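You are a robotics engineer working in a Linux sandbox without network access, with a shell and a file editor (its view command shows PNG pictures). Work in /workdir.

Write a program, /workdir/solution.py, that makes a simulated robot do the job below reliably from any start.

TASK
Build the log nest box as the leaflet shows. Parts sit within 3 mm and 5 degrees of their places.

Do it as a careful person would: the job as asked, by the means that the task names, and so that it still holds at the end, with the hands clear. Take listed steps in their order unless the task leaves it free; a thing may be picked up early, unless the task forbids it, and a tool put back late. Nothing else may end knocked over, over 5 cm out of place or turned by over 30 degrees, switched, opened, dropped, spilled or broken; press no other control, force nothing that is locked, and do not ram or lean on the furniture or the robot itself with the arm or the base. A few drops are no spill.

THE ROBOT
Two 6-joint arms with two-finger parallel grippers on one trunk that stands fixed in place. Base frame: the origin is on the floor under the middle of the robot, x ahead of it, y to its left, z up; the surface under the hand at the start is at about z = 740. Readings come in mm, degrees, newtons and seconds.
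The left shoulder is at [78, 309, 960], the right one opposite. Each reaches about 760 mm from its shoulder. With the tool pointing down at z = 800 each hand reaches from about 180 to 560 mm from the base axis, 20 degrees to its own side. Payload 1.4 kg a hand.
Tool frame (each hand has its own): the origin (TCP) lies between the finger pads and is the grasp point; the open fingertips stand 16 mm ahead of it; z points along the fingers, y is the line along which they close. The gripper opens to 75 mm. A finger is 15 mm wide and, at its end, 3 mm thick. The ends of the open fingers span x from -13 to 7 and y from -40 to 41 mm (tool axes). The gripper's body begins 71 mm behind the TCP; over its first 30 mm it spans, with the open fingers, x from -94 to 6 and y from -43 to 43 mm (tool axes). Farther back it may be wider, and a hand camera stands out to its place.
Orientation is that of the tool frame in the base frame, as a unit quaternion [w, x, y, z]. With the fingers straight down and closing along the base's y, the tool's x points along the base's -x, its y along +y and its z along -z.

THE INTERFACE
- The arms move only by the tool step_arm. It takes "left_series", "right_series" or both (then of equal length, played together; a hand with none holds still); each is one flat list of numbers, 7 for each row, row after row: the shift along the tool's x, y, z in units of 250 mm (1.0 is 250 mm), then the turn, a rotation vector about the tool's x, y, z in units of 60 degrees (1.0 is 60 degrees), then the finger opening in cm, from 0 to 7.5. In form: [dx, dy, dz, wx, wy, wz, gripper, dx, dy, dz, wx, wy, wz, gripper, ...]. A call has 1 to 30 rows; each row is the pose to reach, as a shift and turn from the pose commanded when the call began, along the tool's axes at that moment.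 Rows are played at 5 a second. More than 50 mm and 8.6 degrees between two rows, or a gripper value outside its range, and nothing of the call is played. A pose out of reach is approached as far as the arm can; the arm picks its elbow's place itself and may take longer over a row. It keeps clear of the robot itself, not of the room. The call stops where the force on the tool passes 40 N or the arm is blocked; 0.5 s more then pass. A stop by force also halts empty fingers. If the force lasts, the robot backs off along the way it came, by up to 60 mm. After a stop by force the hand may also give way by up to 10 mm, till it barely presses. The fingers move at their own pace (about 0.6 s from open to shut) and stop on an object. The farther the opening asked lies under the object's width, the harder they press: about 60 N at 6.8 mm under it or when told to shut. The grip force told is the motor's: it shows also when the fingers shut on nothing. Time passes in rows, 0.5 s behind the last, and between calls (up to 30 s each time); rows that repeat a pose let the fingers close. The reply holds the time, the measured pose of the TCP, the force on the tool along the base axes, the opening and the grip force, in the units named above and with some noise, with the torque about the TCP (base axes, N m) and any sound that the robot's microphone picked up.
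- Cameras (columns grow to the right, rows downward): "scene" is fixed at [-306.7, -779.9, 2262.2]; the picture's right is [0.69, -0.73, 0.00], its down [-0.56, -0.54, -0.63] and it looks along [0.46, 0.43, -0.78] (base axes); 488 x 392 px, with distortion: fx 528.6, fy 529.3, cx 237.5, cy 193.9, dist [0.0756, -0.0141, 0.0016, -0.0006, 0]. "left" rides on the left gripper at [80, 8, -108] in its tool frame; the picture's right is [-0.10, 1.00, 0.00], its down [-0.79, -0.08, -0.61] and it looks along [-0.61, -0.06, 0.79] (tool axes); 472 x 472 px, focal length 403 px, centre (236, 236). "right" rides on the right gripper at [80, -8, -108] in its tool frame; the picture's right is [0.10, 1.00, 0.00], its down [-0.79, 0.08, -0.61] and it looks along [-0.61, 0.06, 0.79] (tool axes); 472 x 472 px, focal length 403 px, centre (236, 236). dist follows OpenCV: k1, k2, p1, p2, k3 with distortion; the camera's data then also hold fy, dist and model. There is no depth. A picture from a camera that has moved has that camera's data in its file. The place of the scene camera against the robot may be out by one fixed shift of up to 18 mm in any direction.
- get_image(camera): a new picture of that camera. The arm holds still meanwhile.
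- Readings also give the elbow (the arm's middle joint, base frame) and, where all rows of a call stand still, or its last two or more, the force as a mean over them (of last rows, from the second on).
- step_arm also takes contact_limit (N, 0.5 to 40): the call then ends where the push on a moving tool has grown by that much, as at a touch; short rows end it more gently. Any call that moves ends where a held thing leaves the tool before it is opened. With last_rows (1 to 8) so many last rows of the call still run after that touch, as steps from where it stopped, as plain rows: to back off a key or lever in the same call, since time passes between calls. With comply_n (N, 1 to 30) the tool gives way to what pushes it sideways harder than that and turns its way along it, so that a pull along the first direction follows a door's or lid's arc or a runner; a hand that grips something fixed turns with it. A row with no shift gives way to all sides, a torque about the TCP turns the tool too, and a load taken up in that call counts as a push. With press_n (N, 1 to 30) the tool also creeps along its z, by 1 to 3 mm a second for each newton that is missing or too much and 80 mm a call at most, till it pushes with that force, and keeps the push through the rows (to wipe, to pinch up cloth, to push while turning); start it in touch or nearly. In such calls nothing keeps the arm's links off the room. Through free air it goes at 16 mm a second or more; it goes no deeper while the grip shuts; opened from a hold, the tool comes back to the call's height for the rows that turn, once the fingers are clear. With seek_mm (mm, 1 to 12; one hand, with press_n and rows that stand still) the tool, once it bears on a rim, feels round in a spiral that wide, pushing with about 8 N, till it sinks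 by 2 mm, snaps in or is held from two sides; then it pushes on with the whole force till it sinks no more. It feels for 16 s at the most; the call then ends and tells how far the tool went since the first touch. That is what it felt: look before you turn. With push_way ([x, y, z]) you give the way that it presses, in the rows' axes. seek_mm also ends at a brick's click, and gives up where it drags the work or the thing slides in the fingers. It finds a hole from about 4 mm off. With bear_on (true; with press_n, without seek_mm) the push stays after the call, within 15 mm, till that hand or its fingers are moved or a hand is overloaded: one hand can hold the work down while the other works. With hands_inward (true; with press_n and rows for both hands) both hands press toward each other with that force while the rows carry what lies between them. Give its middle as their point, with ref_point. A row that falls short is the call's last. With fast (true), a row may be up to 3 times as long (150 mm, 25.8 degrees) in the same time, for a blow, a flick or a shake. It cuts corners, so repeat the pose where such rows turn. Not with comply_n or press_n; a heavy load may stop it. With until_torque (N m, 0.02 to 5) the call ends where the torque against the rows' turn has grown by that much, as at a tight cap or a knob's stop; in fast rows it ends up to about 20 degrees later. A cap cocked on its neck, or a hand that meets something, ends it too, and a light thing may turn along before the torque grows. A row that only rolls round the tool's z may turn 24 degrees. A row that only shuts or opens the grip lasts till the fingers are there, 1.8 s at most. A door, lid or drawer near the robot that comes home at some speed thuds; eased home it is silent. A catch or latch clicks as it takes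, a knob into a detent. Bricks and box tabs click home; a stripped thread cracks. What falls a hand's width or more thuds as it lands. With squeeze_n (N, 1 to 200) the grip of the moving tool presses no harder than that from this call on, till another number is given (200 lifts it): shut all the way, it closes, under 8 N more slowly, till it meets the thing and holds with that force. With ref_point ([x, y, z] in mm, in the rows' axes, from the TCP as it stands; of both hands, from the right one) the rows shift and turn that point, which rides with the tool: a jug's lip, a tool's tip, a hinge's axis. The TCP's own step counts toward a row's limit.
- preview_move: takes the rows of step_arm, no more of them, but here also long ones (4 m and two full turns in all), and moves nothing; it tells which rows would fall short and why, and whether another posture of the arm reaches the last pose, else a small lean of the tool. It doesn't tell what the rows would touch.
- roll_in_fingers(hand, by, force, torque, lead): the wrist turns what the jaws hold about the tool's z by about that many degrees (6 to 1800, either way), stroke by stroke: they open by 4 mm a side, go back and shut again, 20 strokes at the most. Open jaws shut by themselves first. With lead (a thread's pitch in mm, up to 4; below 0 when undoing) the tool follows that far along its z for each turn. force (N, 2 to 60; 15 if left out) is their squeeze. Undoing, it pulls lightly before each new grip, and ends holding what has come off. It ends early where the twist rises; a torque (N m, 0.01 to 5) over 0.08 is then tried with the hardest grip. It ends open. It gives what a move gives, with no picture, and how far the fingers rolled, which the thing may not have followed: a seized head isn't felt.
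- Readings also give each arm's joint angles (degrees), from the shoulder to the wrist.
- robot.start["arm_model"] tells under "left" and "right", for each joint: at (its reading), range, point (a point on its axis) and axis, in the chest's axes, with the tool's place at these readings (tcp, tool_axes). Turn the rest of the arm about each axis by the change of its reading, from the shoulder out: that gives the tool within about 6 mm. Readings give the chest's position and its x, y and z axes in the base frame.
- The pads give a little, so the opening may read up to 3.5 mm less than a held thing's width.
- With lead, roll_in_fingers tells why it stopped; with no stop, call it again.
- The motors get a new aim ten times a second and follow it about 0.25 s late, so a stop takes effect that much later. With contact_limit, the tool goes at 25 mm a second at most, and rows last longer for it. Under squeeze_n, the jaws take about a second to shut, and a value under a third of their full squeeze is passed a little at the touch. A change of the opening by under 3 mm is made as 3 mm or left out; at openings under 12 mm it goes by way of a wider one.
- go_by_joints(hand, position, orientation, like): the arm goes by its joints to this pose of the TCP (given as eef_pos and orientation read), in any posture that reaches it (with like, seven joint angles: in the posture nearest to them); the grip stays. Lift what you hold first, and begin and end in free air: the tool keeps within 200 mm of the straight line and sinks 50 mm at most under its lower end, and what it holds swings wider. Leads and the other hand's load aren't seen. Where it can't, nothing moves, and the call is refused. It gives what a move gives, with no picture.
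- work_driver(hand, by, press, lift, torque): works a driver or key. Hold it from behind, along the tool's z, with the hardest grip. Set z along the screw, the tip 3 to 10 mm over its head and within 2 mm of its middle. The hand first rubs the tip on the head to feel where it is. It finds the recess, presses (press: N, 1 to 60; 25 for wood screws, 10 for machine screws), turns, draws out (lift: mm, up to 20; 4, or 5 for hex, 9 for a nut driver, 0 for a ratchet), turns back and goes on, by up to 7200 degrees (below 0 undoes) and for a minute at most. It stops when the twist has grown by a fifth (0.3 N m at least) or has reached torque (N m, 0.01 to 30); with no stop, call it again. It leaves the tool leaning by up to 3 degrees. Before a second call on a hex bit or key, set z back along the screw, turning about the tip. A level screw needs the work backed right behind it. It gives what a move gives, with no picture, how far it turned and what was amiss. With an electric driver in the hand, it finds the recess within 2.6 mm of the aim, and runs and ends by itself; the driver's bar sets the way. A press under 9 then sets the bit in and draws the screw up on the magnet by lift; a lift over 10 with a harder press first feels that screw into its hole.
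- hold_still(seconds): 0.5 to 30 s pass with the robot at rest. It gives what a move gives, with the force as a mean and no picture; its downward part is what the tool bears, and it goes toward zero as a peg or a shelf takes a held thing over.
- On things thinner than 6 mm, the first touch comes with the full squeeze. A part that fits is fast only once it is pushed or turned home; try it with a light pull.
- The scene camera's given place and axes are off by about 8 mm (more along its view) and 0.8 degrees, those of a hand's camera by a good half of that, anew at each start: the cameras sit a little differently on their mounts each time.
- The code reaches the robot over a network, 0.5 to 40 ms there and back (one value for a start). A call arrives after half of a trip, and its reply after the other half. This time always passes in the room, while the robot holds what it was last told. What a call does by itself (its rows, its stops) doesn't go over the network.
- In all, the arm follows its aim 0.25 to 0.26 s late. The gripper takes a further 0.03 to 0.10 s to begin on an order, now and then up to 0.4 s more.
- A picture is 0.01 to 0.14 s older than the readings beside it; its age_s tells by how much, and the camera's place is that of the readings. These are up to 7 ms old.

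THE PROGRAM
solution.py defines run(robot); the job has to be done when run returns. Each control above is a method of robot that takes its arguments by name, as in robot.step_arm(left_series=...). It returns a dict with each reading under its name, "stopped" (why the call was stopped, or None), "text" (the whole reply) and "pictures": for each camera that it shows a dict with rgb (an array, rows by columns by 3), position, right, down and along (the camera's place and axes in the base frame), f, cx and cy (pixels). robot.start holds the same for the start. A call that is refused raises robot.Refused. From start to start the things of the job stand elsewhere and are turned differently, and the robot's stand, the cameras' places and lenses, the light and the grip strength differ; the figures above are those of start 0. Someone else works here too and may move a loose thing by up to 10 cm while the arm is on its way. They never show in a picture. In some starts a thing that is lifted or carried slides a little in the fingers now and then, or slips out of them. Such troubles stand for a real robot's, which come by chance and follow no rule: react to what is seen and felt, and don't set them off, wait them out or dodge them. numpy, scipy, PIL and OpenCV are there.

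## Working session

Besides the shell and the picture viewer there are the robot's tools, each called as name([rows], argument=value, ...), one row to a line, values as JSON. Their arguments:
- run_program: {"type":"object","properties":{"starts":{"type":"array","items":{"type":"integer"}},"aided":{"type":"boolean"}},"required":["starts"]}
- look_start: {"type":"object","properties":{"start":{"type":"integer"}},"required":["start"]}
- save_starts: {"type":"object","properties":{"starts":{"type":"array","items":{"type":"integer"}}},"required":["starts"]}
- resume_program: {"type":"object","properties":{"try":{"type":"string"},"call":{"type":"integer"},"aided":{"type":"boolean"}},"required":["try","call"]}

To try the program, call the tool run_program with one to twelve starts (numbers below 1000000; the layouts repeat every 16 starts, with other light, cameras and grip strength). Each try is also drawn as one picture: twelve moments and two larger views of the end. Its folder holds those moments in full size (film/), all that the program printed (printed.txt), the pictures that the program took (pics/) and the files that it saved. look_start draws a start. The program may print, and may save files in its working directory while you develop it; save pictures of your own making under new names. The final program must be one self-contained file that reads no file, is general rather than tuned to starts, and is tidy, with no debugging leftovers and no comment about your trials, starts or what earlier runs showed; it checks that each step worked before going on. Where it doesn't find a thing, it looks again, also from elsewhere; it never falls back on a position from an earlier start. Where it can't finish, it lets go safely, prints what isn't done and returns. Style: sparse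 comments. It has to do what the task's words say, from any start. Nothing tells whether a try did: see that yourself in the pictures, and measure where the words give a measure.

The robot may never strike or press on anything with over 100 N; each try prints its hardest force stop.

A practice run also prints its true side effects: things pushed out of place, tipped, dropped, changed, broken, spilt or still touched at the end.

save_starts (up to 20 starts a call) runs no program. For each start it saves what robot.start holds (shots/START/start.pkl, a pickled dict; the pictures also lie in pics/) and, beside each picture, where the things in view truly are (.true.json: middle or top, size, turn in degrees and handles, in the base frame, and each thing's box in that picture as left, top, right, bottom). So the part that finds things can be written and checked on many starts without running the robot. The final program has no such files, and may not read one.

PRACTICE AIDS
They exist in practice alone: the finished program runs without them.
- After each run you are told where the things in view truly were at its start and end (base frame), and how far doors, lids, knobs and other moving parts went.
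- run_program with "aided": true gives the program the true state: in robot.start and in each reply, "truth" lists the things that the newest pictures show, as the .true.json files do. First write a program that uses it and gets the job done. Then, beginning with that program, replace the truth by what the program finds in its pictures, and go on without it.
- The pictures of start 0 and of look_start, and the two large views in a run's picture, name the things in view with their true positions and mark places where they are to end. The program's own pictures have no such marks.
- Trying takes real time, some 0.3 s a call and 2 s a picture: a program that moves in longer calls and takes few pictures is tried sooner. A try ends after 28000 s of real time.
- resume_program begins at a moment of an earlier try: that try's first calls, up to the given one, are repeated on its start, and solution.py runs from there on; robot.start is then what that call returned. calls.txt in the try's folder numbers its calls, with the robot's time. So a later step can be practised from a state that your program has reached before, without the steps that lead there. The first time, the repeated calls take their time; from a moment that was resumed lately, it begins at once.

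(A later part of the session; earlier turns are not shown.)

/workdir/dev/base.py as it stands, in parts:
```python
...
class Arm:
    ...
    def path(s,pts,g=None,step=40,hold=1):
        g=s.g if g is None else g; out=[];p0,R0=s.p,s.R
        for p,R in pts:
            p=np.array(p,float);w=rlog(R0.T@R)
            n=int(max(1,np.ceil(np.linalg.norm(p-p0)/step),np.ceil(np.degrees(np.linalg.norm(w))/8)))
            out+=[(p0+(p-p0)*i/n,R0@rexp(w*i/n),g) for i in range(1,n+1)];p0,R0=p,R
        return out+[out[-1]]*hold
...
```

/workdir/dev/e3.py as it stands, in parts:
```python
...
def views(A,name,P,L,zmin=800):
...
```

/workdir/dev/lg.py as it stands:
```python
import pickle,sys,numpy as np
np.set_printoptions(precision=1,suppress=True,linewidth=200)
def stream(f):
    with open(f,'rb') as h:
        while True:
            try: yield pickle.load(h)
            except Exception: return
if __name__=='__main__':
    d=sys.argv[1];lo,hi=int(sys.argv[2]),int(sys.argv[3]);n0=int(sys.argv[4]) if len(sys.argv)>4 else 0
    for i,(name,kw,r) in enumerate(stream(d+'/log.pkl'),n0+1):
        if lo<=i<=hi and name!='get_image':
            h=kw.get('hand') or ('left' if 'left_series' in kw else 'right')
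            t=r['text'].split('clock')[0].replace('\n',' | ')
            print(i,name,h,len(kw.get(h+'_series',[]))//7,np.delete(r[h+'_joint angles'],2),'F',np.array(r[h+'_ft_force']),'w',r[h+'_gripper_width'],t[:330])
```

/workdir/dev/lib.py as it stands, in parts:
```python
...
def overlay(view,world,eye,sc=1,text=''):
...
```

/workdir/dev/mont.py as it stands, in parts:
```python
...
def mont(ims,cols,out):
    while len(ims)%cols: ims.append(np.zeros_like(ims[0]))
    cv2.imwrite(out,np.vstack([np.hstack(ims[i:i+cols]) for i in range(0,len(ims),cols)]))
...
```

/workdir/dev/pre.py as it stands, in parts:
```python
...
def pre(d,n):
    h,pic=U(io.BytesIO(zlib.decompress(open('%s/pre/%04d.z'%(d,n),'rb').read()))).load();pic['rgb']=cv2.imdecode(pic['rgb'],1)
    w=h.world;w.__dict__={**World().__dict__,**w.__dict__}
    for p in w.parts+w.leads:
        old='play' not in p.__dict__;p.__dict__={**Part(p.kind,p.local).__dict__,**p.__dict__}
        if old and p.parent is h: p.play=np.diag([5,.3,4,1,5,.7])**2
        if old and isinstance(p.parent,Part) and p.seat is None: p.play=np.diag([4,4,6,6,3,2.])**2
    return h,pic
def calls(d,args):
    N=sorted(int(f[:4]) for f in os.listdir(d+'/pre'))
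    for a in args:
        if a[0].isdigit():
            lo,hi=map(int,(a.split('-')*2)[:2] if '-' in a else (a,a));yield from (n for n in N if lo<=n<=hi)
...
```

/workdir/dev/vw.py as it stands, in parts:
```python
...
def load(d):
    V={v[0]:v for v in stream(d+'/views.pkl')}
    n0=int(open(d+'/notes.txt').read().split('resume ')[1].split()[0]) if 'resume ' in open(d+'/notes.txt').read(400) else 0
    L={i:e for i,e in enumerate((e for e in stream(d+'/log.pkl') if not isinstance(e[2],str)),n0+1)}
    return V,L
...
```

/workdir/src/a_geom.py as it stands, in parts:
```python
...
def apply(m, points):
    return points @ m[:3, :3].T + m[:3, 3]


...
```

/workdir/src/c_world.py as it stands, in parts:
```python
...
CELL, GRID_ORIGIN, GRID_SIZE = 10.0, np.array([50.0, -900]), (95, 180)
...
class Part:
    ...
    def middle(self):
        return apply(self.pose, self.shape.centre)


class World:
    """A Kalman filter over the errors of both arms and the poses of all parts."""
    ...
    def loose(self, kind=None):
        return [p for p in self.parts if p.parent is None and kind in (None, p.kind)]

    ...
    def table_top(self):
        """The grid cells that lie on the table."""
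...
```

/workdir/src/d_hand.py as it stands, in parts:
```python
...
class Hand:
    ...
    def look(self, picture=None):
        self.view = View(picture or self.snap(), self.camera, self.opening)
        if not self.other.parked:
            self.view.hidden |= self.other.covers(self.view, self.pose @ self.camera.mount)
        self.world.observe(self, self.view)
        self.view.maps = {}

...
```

View /workdir/v/a.png

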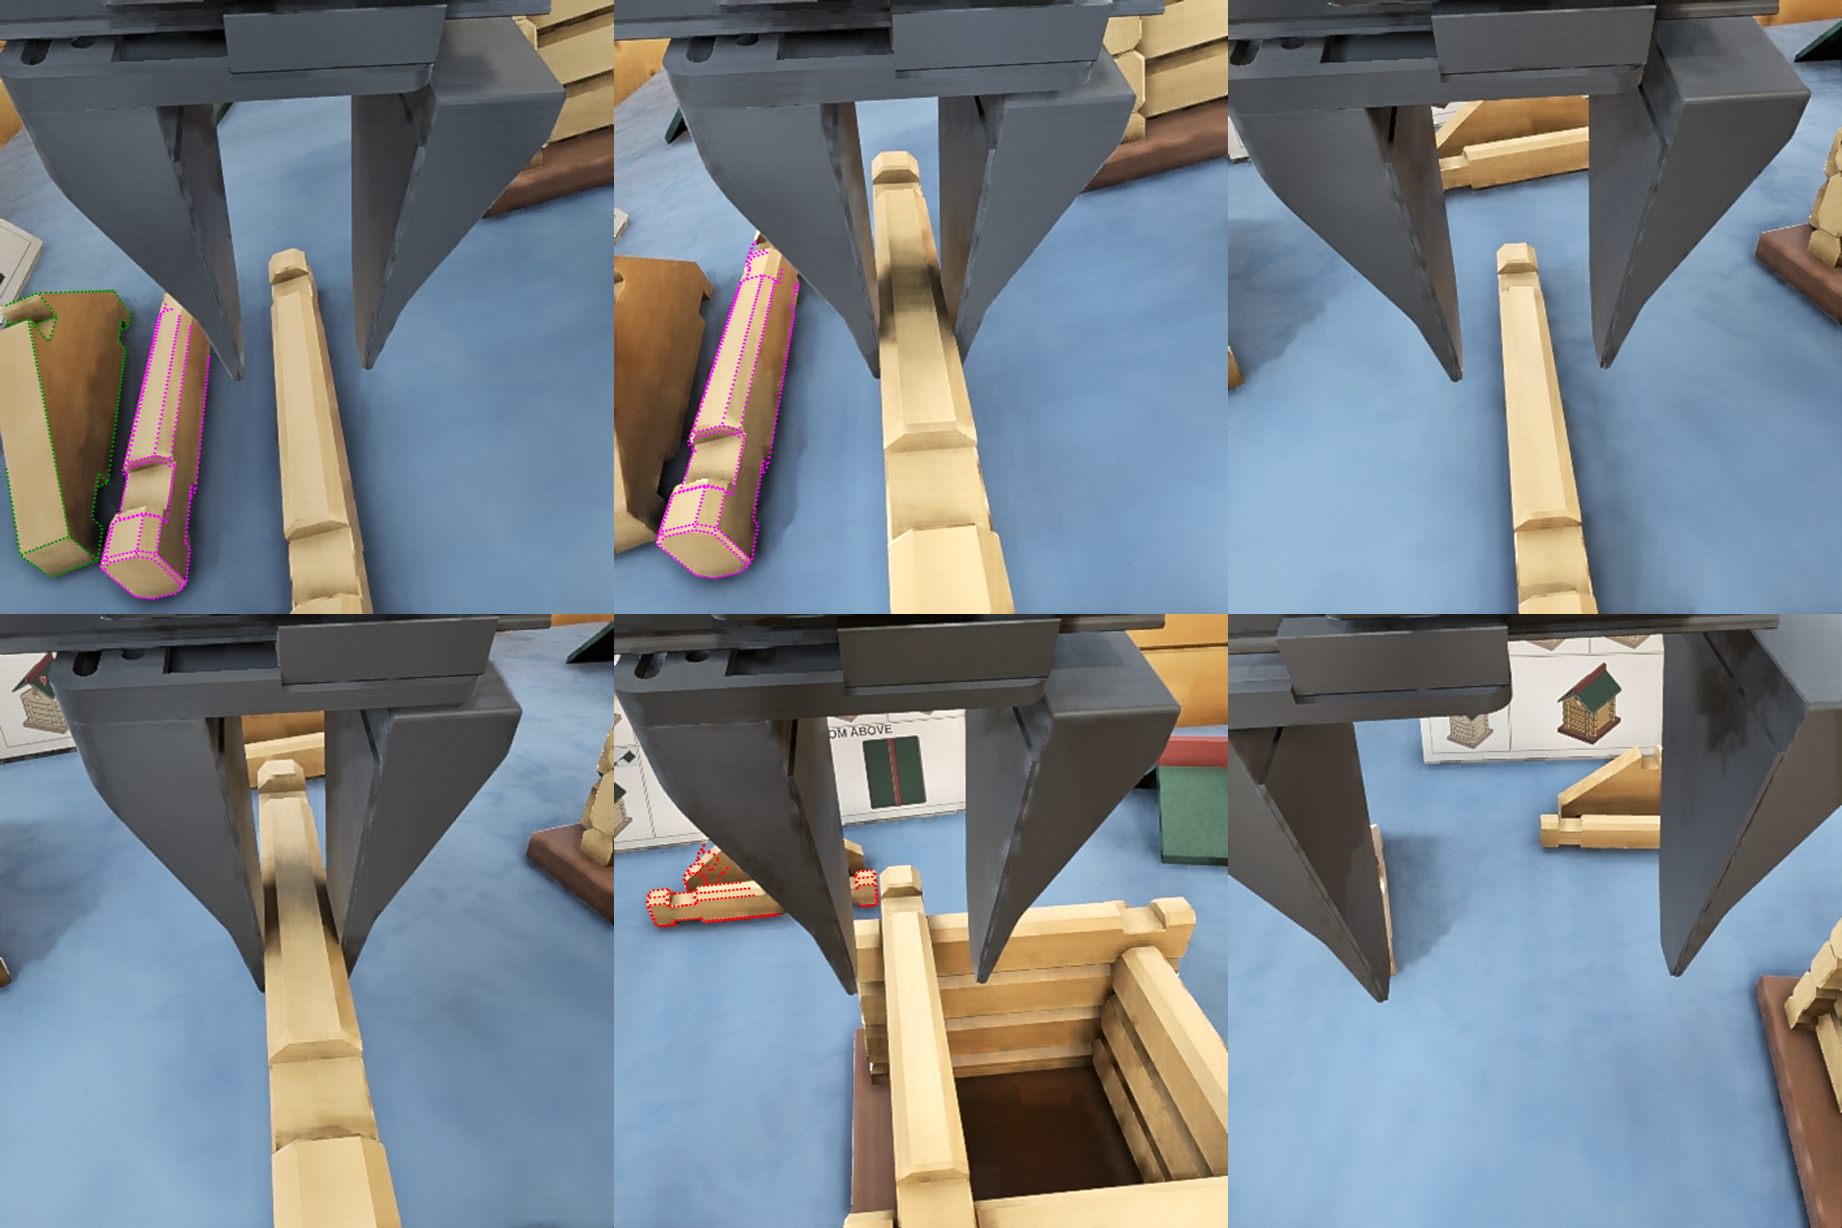

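```bash
cd /workdir && cat > dev/ld.py <<'E'
# looks with leads drawn: python3 dev/ld.py run calls [cols] [sc]
import sys;sys.path.insert(0,'/workdir/dev')
from pre import *
d=sys.argv[1];ims=[];opt=dict(a.split('=') for a in sys.argv if '=' in a)
for n in calls(d,sys.argv[2:]):
    h,pic=pre(d,n);w=h.world;P=list(w.parts);lib.note=lambda *a:0;L=[(p.kind[0],*p.middle[:2].round().astype(int),p.tries) for p in w.leads];h.look(pic);v=h.view
    print(n,h.name,'q%.2f'%v.quality,'leads',L,*['+%s%s'%(p.kind,p.middle[:2].round()) for p in w.parts if p not in P],*['-%s%s'%(p.kind,p.middle[:2].round()) for p in P if p not in w.parts])
    w2=World();w2.parts=w.loose();ims.append(overlay(v,w2,v.eye,float(opt.get('sc',.7)),'%d'%n))
mont(ims,int(opt.get('cols',5)),'/workdir/v/a.png')
E
python3 dev/ld.py runs/012_start7 362-402 | sed 's/np.int64//g'
```

```text
362 left q0.80 leads [('g', (324), (-36), 0), ('s', (690), (21), 0), ('l', (705), (183), 0), ('l', (702), (104), 0)]
364 left q0.98 leads [('g', (324), (-36), 0), ('s', (690), (21), 1), ('l', (705), (183), 0), ('l', (702), (102), 0)]
366 left q0.88 leads [('g', (324), (-36), 0), ('s', (690), (21), 1), ('l', (705), (183), 0), ('l', (696), (104), 0)]
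368 left q0.00 leads [('g', (324), (-36), 0), ('s', (690), (21), 1), ('l', (705), (183), 0), ('l', (696), (104), 0)]
370 left q0.98 leads [('g', (324), (-36), 0), ('s', (690), (21), 1), ('l', (705), (183), 0), ('l', (696), (104), 0)]
372 left q0.82 leads [('g', (324), (-36), 0), ('s', (690), (21), 1), ('l', (705), (183), 0), ('l', (696), (104), 0)]
374 left q0.96 leads [('g', (324), (-36), 0), ('s', (690), (21), 2), ('l', (705), (183), 0), ('s', (696), (91), 0)]
376 left q0.85 leads [('g', (324), (-36), 0), ('s', (690), (21), 2), ('l', (705), (183), 0), ('l', (696), (104), 0)]
378 left q0.99 leads [('g', (324), (-36), 0), ('s', (690), (21), 2), ('l', (705), (183), 0), ('l', (696), (104), 0)]
380 left q0.78 leads [('g', (324), (-36), 0), ('s', (690), (21), 2), ('l', (705), (183), 0), ('l', (696), (104), 0)]
382 left q0.79 leads [('g', (324), (-36), 0), ('s', (690), (21), 2), ('l', (705), (183), 0), ('l', (698), (105), 0)]
384 left q0.97 leads [('g', (324), (-36), 0), ('s', (690), (21), 3), ('l', (705), (183), 0), ('l', (696), (104), 0)]
386 left q0.96 leads [('g', (324), (-36), 0), ('s', (690), (21), 3), ('l', (705), (183), 0), ('l', (696), (104), 0)]
388 left q0.98 leads [('g', (324), (-36), 0), ('s', (690), (21), 3), ('l', (705), (183), 0), ('l', (697), (104), 0)]
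390 left q0.93 leads [('g', (324), (-36), 0), ('s', (690), (21), 3), ('l', (705), (183), 0), ('l', (696), (104), 0)]
392 left q0.82 leads [('g', (324), (-36), 0), ('s', (690), (21), 3), ('l', (705), (183), 0), ('l', (697), (104), 0)]
394 left q1.00 leads [('g', (324), (-36), 0), ('s', (690), (21), 4), ('l', (705), (183), 0), ('l', (703), (103), 0)]
396 left q0.96 leads [('g', (324), (-36), 0), ('s', (690), (21), 4), ('l', (705), (183), 0), ('l', (696), (104), 0)]
398 left q0.91 leads [('g', (324), (-36), 0), ('s', (690), (21), 4), ('l', (705), (183), 0), ('l', (696), (104), 0)]
400 left q0.75 leads [('g', (324), (-36), 0), ('s', (690), (21), 4), ('l', (705), (183), 0), ('l', (694), (104), 0)]
402 left q0.98 leads [('g', (324), (-36), 0), ('s', (690), (21), 4), ('l', (705), (183), 0), ('l', (704), (106), 0)]
```

View /workdir/v/a.png

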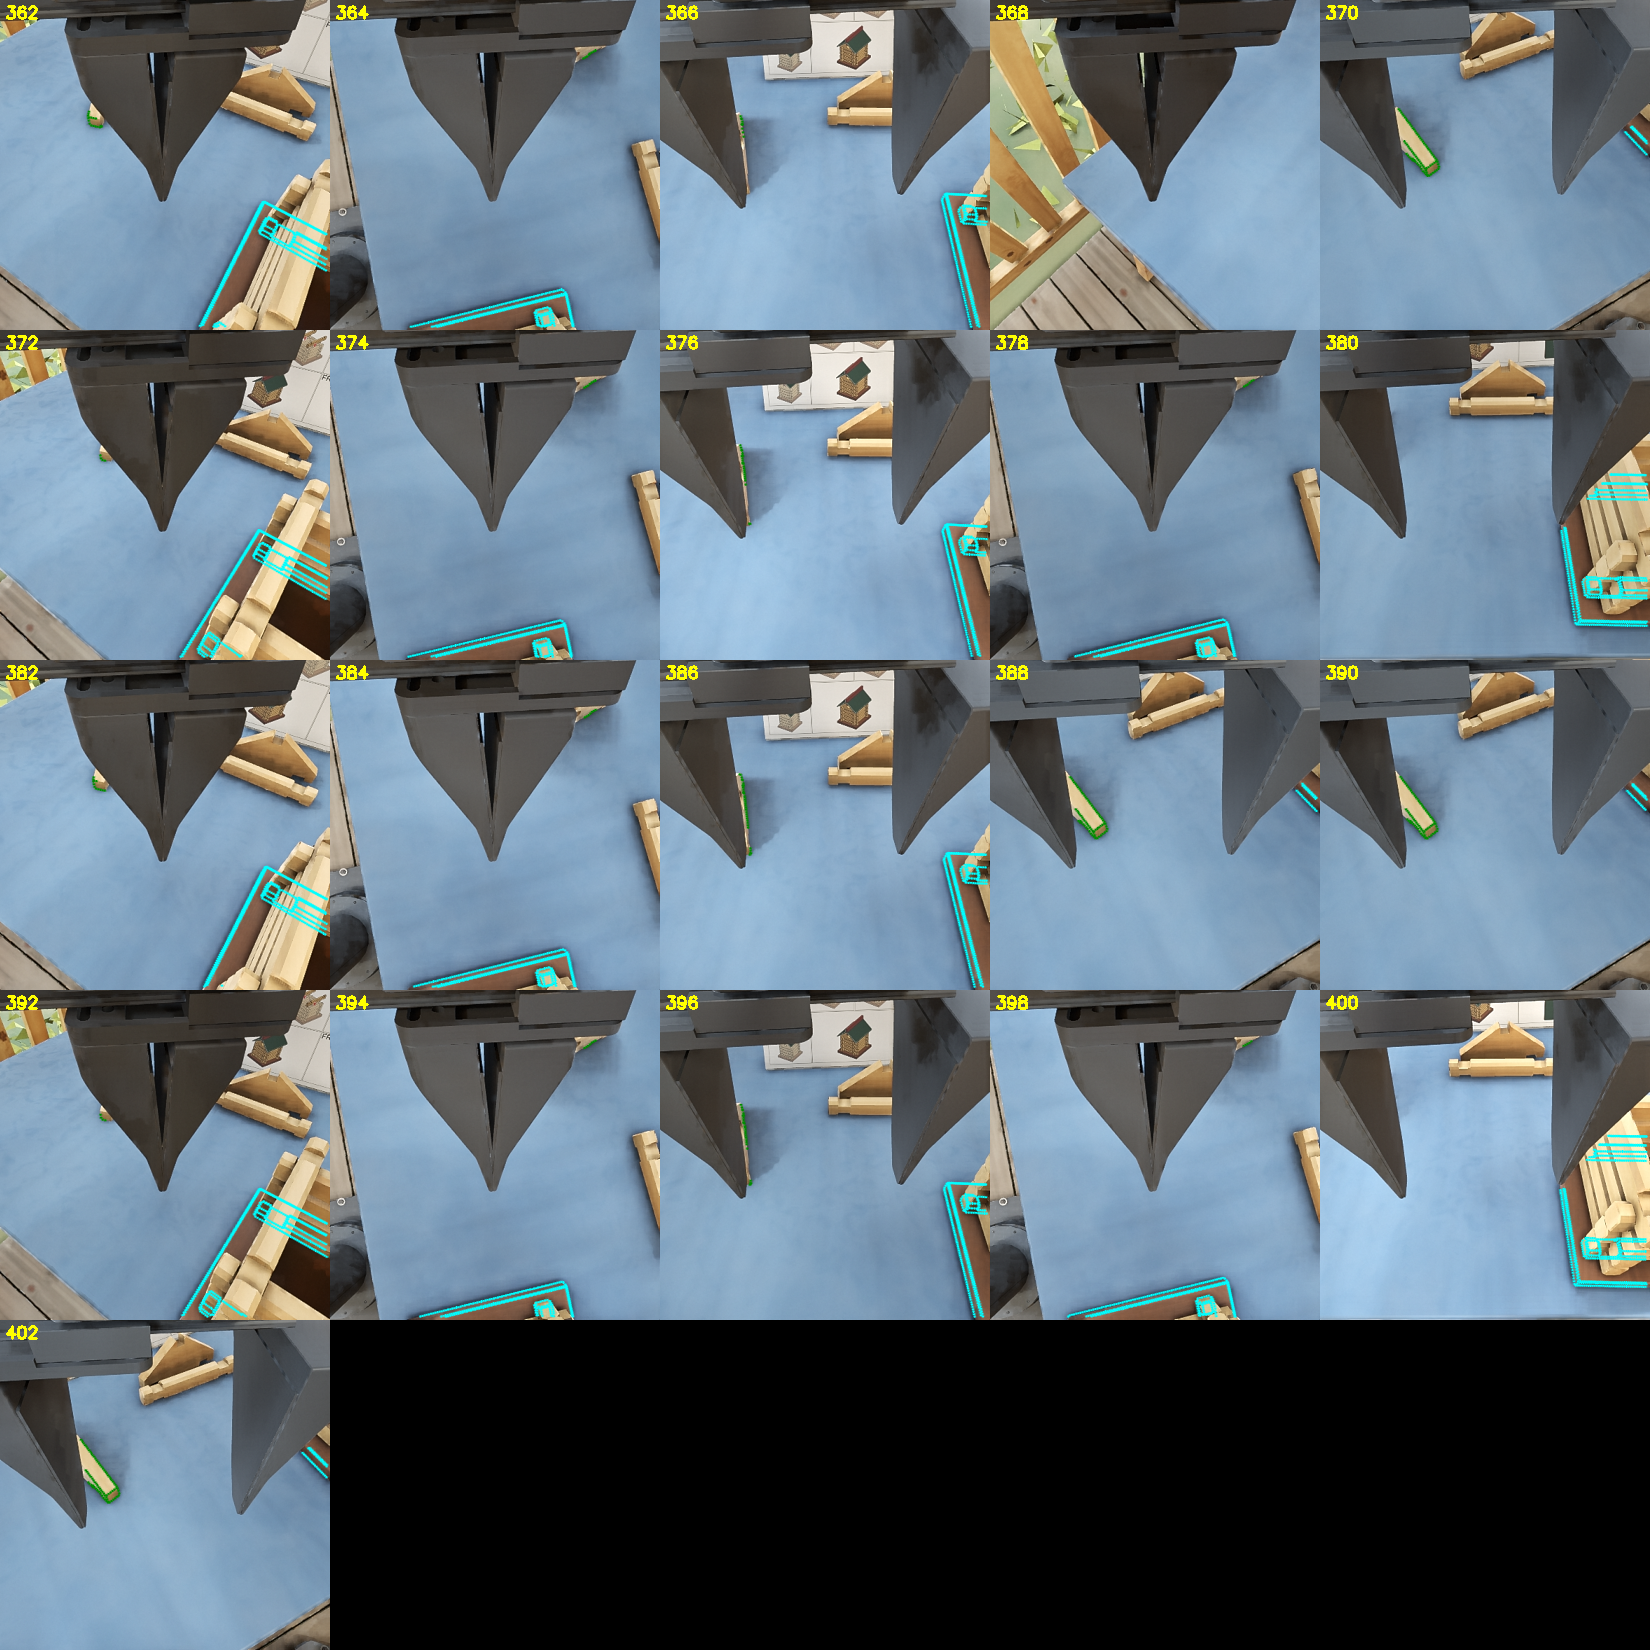

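```bash
cd /workdir && python3 - <<'E'
import json,glob
for s in range(16):
    names={}
    for f in glob.glob(f'shots/{s}/pics/*.true.json'):
        j=json.load(open(f))
        T=j if isinstance(j,list) else j.get('things',j)
        for t in T: names[(t['name'],*map(round,t.get('middle',t.get('top'))))]=t
    far=sorted([k for k in names],key=lambda k:-k[1])[:4]
    print(s,far,set(k[0] for k in names) if s==0 else '')
E
sed -n 1,235p src/a_geom.py | grep -n "JOINT_M\|^def \|^class \|^KIT\|^SHAPES" | cut -c1-150; python3 dev/ld.py runs/012_start0 354-380 cols=7 sc=.55 | sed 's/np.int64//g' | sed -n '1p;5p;$p'
```

```text
21:def pose(rotation=None, position=(0, 0, 0)):
29:def shift(x=0.0, y=0.0, z=0.0):
33:def turn(axis, angle):
42:def inv(m):
46:def apply(m, points):
50:def from_twist(t):
54:def to_twist(m):
58:def adjoint(m):
64:def on_table(x, y, yaw):
68:def heading(m):
72:def wrap(angle, period=360):
76:def norm(v):
80:def square_root(covariance):
89:JOINT_MIN = np.array([-100, -40, 24, -84, 15, -113.0])
90:JOINT_MAX = np.array([68, 112, 160, 85, 165, 113.0])
93:def axis_of(side):
97:def chain(side, q):
108:def forward(side, q):
112:def jacobian(side, q):
120:def inverse(side, tool):
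137:def joint_room(q):
139:    return np.nan_to_num(np.minimum(q - JOINT_MIN, JOINT_MAX - q).min(-1), nan=-99)
148:def planes_of(hull):
152:class Shape:
186:def box(xs, ys, zs):
190:def bar(start, end, width=18.0, height=28.0):
197:def both_ends(*pieces):
201:def log_pieces(length, notch):
206:def make_shapes():
226:SHAPES = make_shapes()
227:KIT = {"floor": 1, "long": 8, "short": 6, "gable": 2, "ridge": 1, "roof": 1}
230:def resting(kind, fallen):
355 left q0.95 leads [('l', (643), (458), 0), ('g', (757), (501), 0), ('s', (558), (249), 0), ('l', (447), (332), 0), ('l', (634), (-242), 0), ('l', (728), (356), 0), ('l', (671), (485), 0), ('s', (722), (441), 0), ('l', (612), (375), 0), ('l', (669), (319), 0), ('l', (742), (322), 0), ('s', (755), (259), 0)]
365 left q0.92 leads [('l', (643), (458), 0), ('g', (757), (501), 0), ('s', (558), (249), 2), ('l', (447), (332), 2), ('l', (634), (-242), 1), ('l', (728), (356), 0), ('l', (671), (485), 0), ('s', (722), (441), 0), ('l', (612), (375), 1), ('l', (669), (319), 0), ('l', (742), (322), 0), ('s', (756), (231), 0)]
378 right q0.96 leads [('l', (643), (458), 0), ('g', (757), (501), 0), ('s', (558), (249), 4), ('l', (447), (332), 4), ('l', (634), (-242), 2), ('l', (671), (485), 0), ('s', (722), (441), 0), ('l', (612), (375), 2), ('l', (669), (319), 1), ('l', (742), (322), 0), ('s', (730), (356), 0), ('l', (755), (245), 0)]Traceback (most recent call last):
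  File "<stdin>", line 7, in <module>
TypeError: 'NoneType' object is not iterable
```

View /workdir/v/a.png

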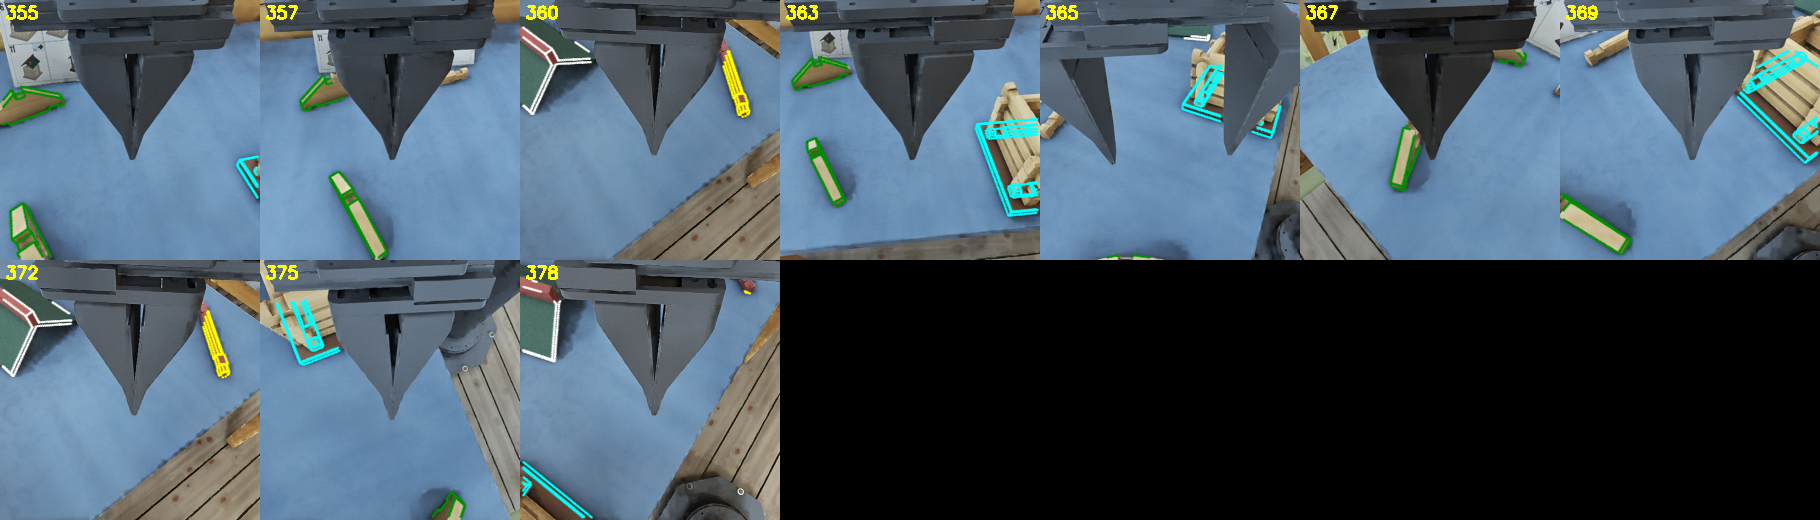

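```bash
cd /workdir && cat > dev/mp.py <<'E'
# table maps: python3 dev/mp.py run:call ...
import sys;sys.path.insert(0,'/workdir/dev')
from pre import *
ims=[]
for a in sys.argv[1:]:
    d,n=a.split(':');d='runs/'+d;n=max(k for k in calls(d,['0-%s'%n]));h,_=pre(d,n);w=h.world;top=w.table_top()
    im=np.zeros((*GRID_SIZE,3),np.uint8);im[top]=(60,60,60);im[w.blue>0]=(70,110,170);im[w.foreign>0]=(200,80,80);im[(w.foreign>0)&~top]=(90,40,40)
    im=cv2.resize(im,None,fx=4,fy=4,interpolation=0)
    for p in w.parts: cv2.polylines(im,[cv2.convexHull(((apply(p.pose,p.shape.corners)[:,1::-1]-GRID_ORIGIN[::-1])*.4).astype(np.int32))],True,(255,255,0))
    im=np.ascontiguousarray(im[::-1,::-1])
    for x in range(200,1000,200): cv2.putText(im,str(x),(0,int(380-(x-50)*.4)),0,.4,(255,255,255));im[int(380-(x-50)*.4),::4]=255
    cv2.putText(im,a,(300,375),0,.5,(255,255,255));ims.append(im)
mont(ims,3,'/workdir/v/a.png')
E
ls runs; python3 dev/mp.py 012_start0:999 012_start3:999 012_start7:999 012_start9:999 $(for d in runs/010_* runs/011_*; do [ -d $d/pre ] && echo ${d#runs/}:999; done | head -8)
```

```text
002_start1
003_start0
004_start3
005_start3
006_start0
006_start12
006_start2
006_start5
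007_start0
007_start5
008_start0
009_start0
009_start1
009_start3
009_start4
010_start0
010_start1
010_start3
010_start4
010_start6
010_start7
011_start6
012_start0
012_start3
012_start7
012_start9
```

View /workdir/v/a.png

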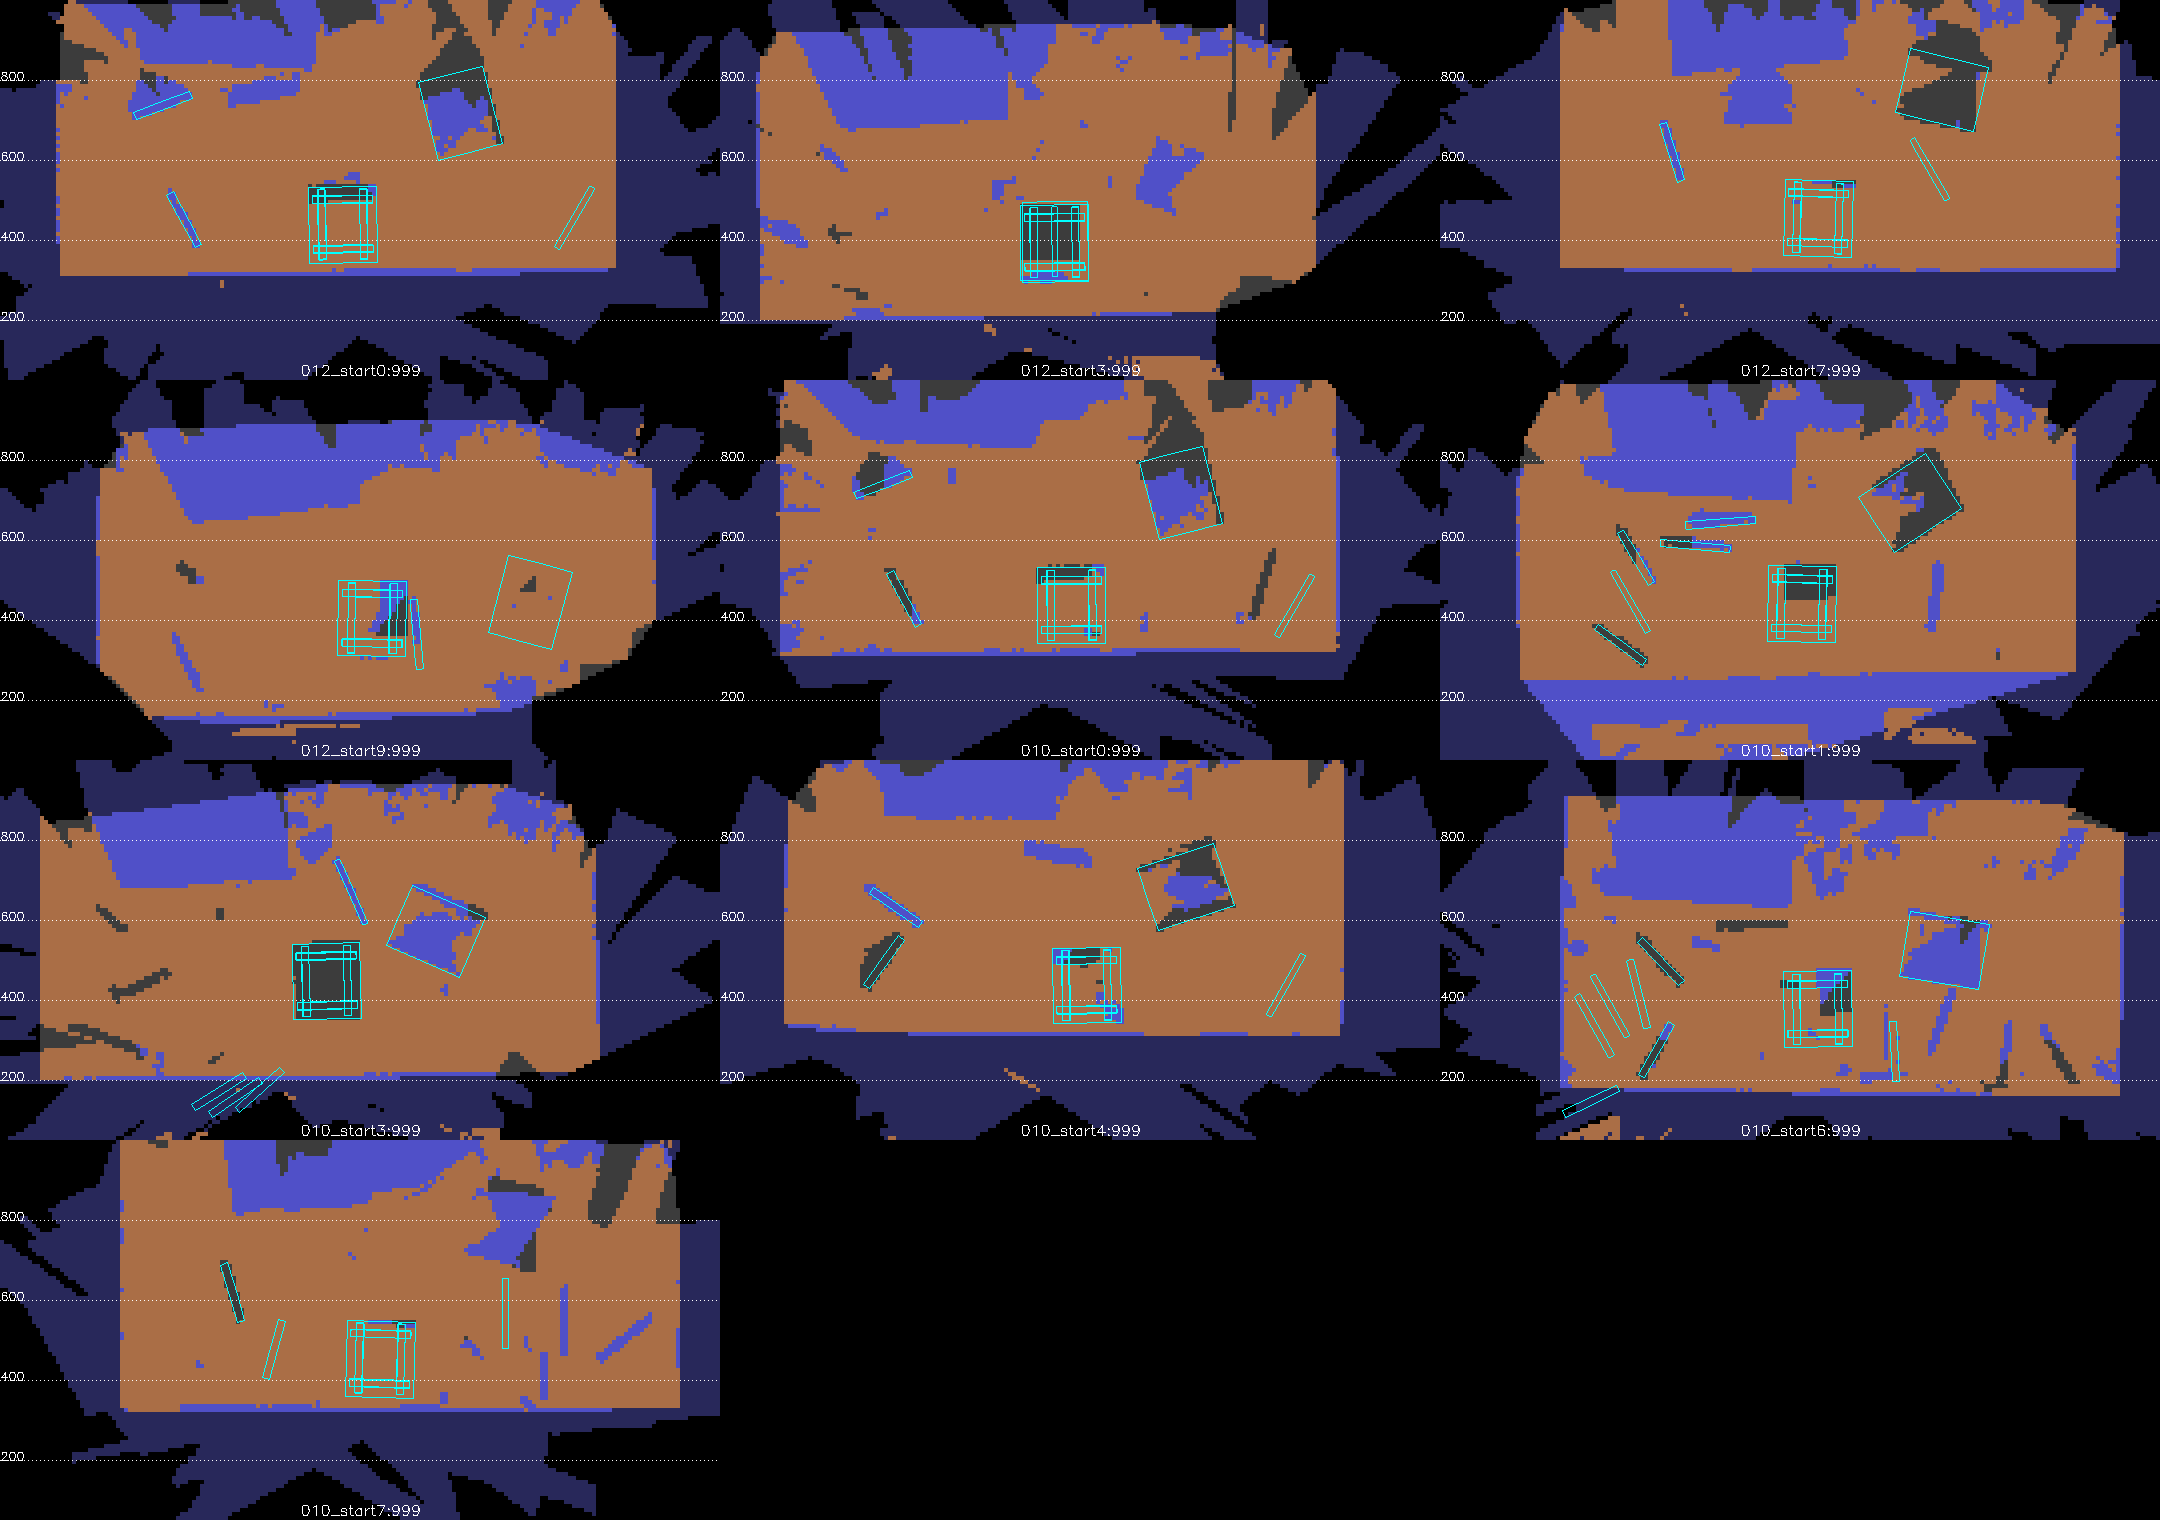

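```bash
cd /workdir && sed -n 1,75p runs/012_start9/notes.txt | grep -v "search\|at grasp\|checkp" | cut -c1-130; python3 dev/vw.py runs/012_start9 5 .7 44-48 74-77 128-143
```

```text
32 site [400. -20.] 6.812012987012989 now 10.301010357879042 [448.  -70.2 755. ]
32 relocate ridge [ 307.8 -104.8  748.8] ('right', 0, 1.3)
35 approach ridge miss [-0.9  0.9  0.5 -0.1 -0.2 -0.1] seen 221 q 0.70 0.49
37 approach ridge miss [ 0.2 -3.3 -7.7 -0.1  0.9 -0.2] seen 219 q 0.76 0.51
39 approach ridge miss [ 1.3 -0.8  0.3  0.  -0.1  0. ] seen 275 q 0.87 0.59
41 pinch width 12.6 tilt 0 pitch 15
43 in hand [ 2.9 -0.  -3.7  0.5 -1.   0.1] seen 259 q 0.88 w 12.6
49 set down ridge True [ 407.1 -208.3  748.8] q 0.52 wish True
49 relocate long [419.2  69.7 753.9] ('left', 0, 1.7)
52 approach long miss [-0.2 -1.3 -1.2  0.7 -0.6 -0.1] seen 257 q 0.92 0.94
54 pinch width 17.2 tilt 0 pitch 15
56 in hand [-0.  -0.   0.2  0.3 -0.2  0.1] seen 290 q 0.84 w 17.2
62 set down long True [373.5 405.1 754. ] q 0.87 wish True
71 approach floor miss [ 0.5 -0.7  1.   0.3 -0.1 -0.1] seen 392 q 0.93 0.96
73 pinch width 17.6 tilt 0 pitch 15
77 slid floor True [405.4 -29.9 755. ] 89.35432996015452 goal [400. -20.] 90.0
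85 relocate long [229.8 -70.4 754. ] ('right', 8, 7.2)
87 approach long miss [-0.9  1.6  0.6 -0.3 -0.8 -0. ] seen 300 q 0.91 0.84
90 pinch width 17.2 tilt 8 pitch 15
92 in hand [ 0.   0.1  0.3  0.6 -0.3  0. ] seen 254 q 0.88 w 17.2
98 set down long True [ 413.  -204.2  754. ] q 0.96 wish True
98 --- long log 1 plans 7 ('right', array([ 413. , -204.2,  754. ]), 0.6)
100 approach long miss [-0.5  0.2  0.2 -0.   0.  -0.3] seen 245 q 0.95 0.94
102 pinch width 17.0 tilt 0 pitch 15
104 in hand [-0.  -0.1 -0.4 -0.1 -0.1 -0. ] seen 287 q 0.94 w 17.0
106 hover [-3.6 -0.5 35.3 -3.6 -0.1 34.1] roll -0.3 q 0.95/0.94 300 None
108 above [-0.4  0.8 19.1 -0.4  1.7 19. ] roll 0.0 q 0.95/0.94 299 None
109 felt [0.8 0.4 0.  0.8 0.1 0.3] roll 0.0 q 0.95/0.94 299 None
110 down [0.1 0.7 0.5 0.1 0.9 0.3] roll 0.1 q 0.89/0.84 299 None
113 follow long 0.71 0.75 [ 0.2  0.6  0.2 -0.  -0.   0. ] [-1.2  0.3  0.7 -0.5 -0.6 -0. ]
113 released [0.2 0.6 0.3 0.2 0.4 0.3] roll -0.0 q 0.95/0.95 225 None
113 sits? long log 1 [0.2 0.6 0.3 0.2 0.4 0.3] roll -0.0 q 0.95 225
113 --- long log 2 plans 6 ('left', array([422.2, 183.1, 754. ]), 0.7)
116 approach long miss [-1.8 -0.3  0.3 -0.  -0.2 -0.3] seen 258 q 0.91 0.95
118 pinch width 17.0 tilt 0 pitch 15
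120 in hand [-1.   0.  -0.2  0.2  0.1 -0.2] seen 298 q 0.74 w 17.0
122 hover [ 1.2 -0.5 36.1  1.2 -0.2 36.2] roll -0.2 q 0.87/0.84 298 None
124 above [-1.1  1.9 23.3 -1.1  1.7 22.6] roll 0.6 q 0.74/0.73 298 None
125 felt [ 0.5  4.1 21.3  0.4  2.6 20.5] roll 0.8 q 0.74/0.73 298 None
126 down [-1.2  2.8 22.4 -1.2  1.7 21.6] roll 0.8 q 0.73/0.74 298 None
129 above [-2.   2.4 23.3 -2.1  2.3 22.1] roll 0.6 q 0.71/0.73 298 None
130 felt [-1.9  3.9 21.9 -1.9  3.2 20.5] roll 1.0 q 0.71/0.73 298 None
131 down [-2.3  3.4 22.7 -2.3  2.9 21.4] roll 1.0 q 0.70/0.70 297 None
137 above [ 0.3 -2.1 19.9  0.3 -1.7 19.8] roll -0.4 q 0.69/0.94 113 W 0.91
138 felt [0.  0.7 1.1 0.  0.6 0.5] roll -0.1 q 0.69/0.94 113 W 0.91
140 down [0.2 0.4 0.8 0.2 0.3 0.7] roll -0.1 q 0.82/0.92 90 W 0.91
144 released [-0.1  0.1  0.1 -0.1  0.1  0.2] roll 0.0 q 0.84/0.93 123 W 0.92
144 sits? long log 2 [-0.1  0.1  0.1 -0.1  0.1  0.2] roll 0.0 q 0.93 123
144 relocate ridge [ 365.  -141.9  747. ] []
144 --- short log 1 plans 4 ('right', array([ 289.4, -254.2,  754. ]), 1.8)
147 approach short miss [ 2.9  0.3  1.7 -0.1  0.4 -0.8] seen 244 q 0.97 0.94
```

View /workdir/v/a.png

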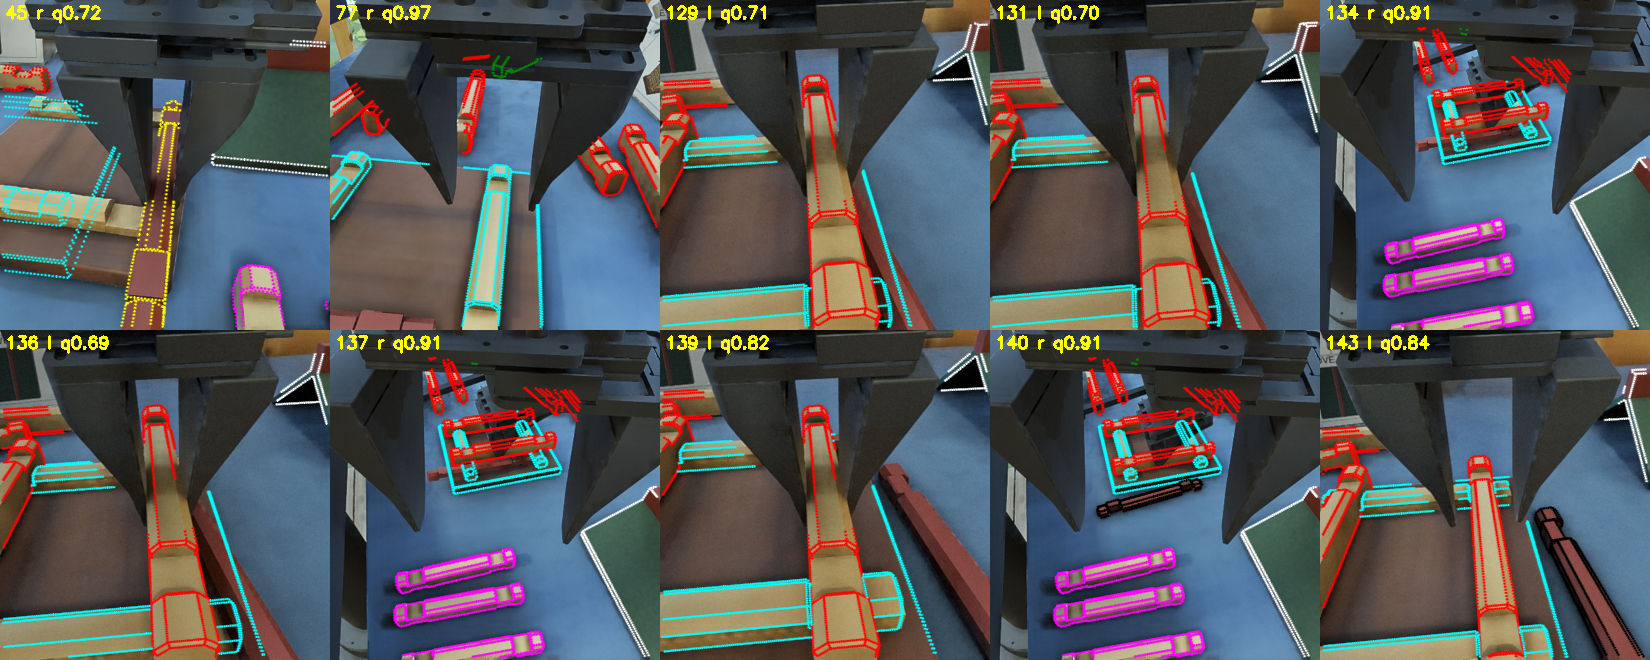

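```bash
cd /workdir && python3 dev/pre.py runs/012_start9 30-66 cols=6 sc=.62 | grep -v "^   " | cut -c1-170; python3 - <<'E'
import sys;sys.path.insert(0,'/workdir/dev')
from vw import *
for e in stream('runs/012_start9/views.pkl'):
    if 8<e[0]<80: print(e[0],e[1][0],[(m[:2,3].round().astype(int).tolist(),round(q,2)) for k,m,f,_,q in e[4] if k=='floor'],end='; ')
E
```

```text
30 t 0.4 q 0.78 tool [-0.5 -1.4  1.   0.1  0.   0.3] +long[229. -70.]
32 t 0.5 q 0.95 tool [-0.1 -1.7  0.2  0.3 -0.3  0. ] +gable[292. 434.]
35 t 0.3 q 0.49 tool [0. 0. 0. 0. 0. 0.]
37 t 0.3 q 0.51 tool [-0.8  3.4  8.5  0.  -1.1  0.7]
39 t 0.3 q 0.61 tool [ 2.6  2.3 -0.7  0.1  0.2  0.3]
43 t 0.3 q 0.58 tool [-0.8  1.9  2.6  0.4  0.   0. ] ridge [ 2.9 -0.  -3.7  0.5 -1.   0.1] q0.88
45 t 0.4 q 0.72 tool [ 3.7 -0.8 -4.   0.1 -0.4 -0.2] ridge [ 0.4  0.1 -0.4  0.1 -0.1 -0. ] q0.86
49 t 0.2 q 0.62 tool [ 1.6  3.  -0.8 -0.6 -0.1 -0.9]
52 t 0.5 q 0.94 tool [ 0.5  1.1  1.  -0.5  0.5  0.1] -floor[455. -71.]
56 t 0.3 q 0.92 tool [ 0.1 -0.1 -0.2 -0.   0.2  0.1] long [-0.  -0.   0.2  0.3 -0.2  0.1] q0.84
58 t 0.2 q 0.97 tool [-0.4  0.2  1.2 -0.1  0.3 -0.1] long [ 0.  -0.   0.1 -0.1 -0.  -0.1] q0.79
62 t 0.2 q 0.97 tool [-0.4  0.3 -0.2  0.1 -0.  -0.1]
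65 t 0.5 q 0.93 tool [ 0.8 -0.2 -0.4  0.   0.1 -0.3] +floor[ 458. -133.] -ridge[ 407. -209.]
10 l [([441, -78], np.float64(0.84))]; 13 r [([447, -73], np.float64(0.93))]; 15 r [([448, -72], np.float64(0.95))]; 17 r [([449, -71], np.float64(0.89))]; 19 r [([448, -71], np.float64(0.83))]; 21 r [([448, -72], np.float64(0.86))]; 23 r [([448, -71], np.float64(0.95))]; 26 l [([448, -71], np.float64(1.0))]; 28 l [([448, -71], np.float64(0.83))]; 30 l [([448, -71], np.float64(0.7))]; 32 l [([448, -70], np.float64(0.7))]; 35 r [([448, -70], np.float64(0.11))]; 37 r [([453, -69], np.float64(0.11))]; 39 r [([453, -74], np.float64(0.2))]; 43 r [([454, -74], np.float64(0.23))]; 45 r [([455, -74], np.float64(0.31))]; 49 r [([455, -71], np.float64(0.33))]; 52 l []; 56 l []; 58 l []; 62 l []; 65 r [([458, -133], np.float64(0.81))]; 67 r [([458, -133], np.float64(0.81))]; 69 r [([458, -134], np.float64(0.81))]; 71 r [([458, -133], np.float64(0.93))]; 77 r [([405, -30], np.float64(0.92))]; 79 r [([405, -30], np.float64(0.92))]; 
```

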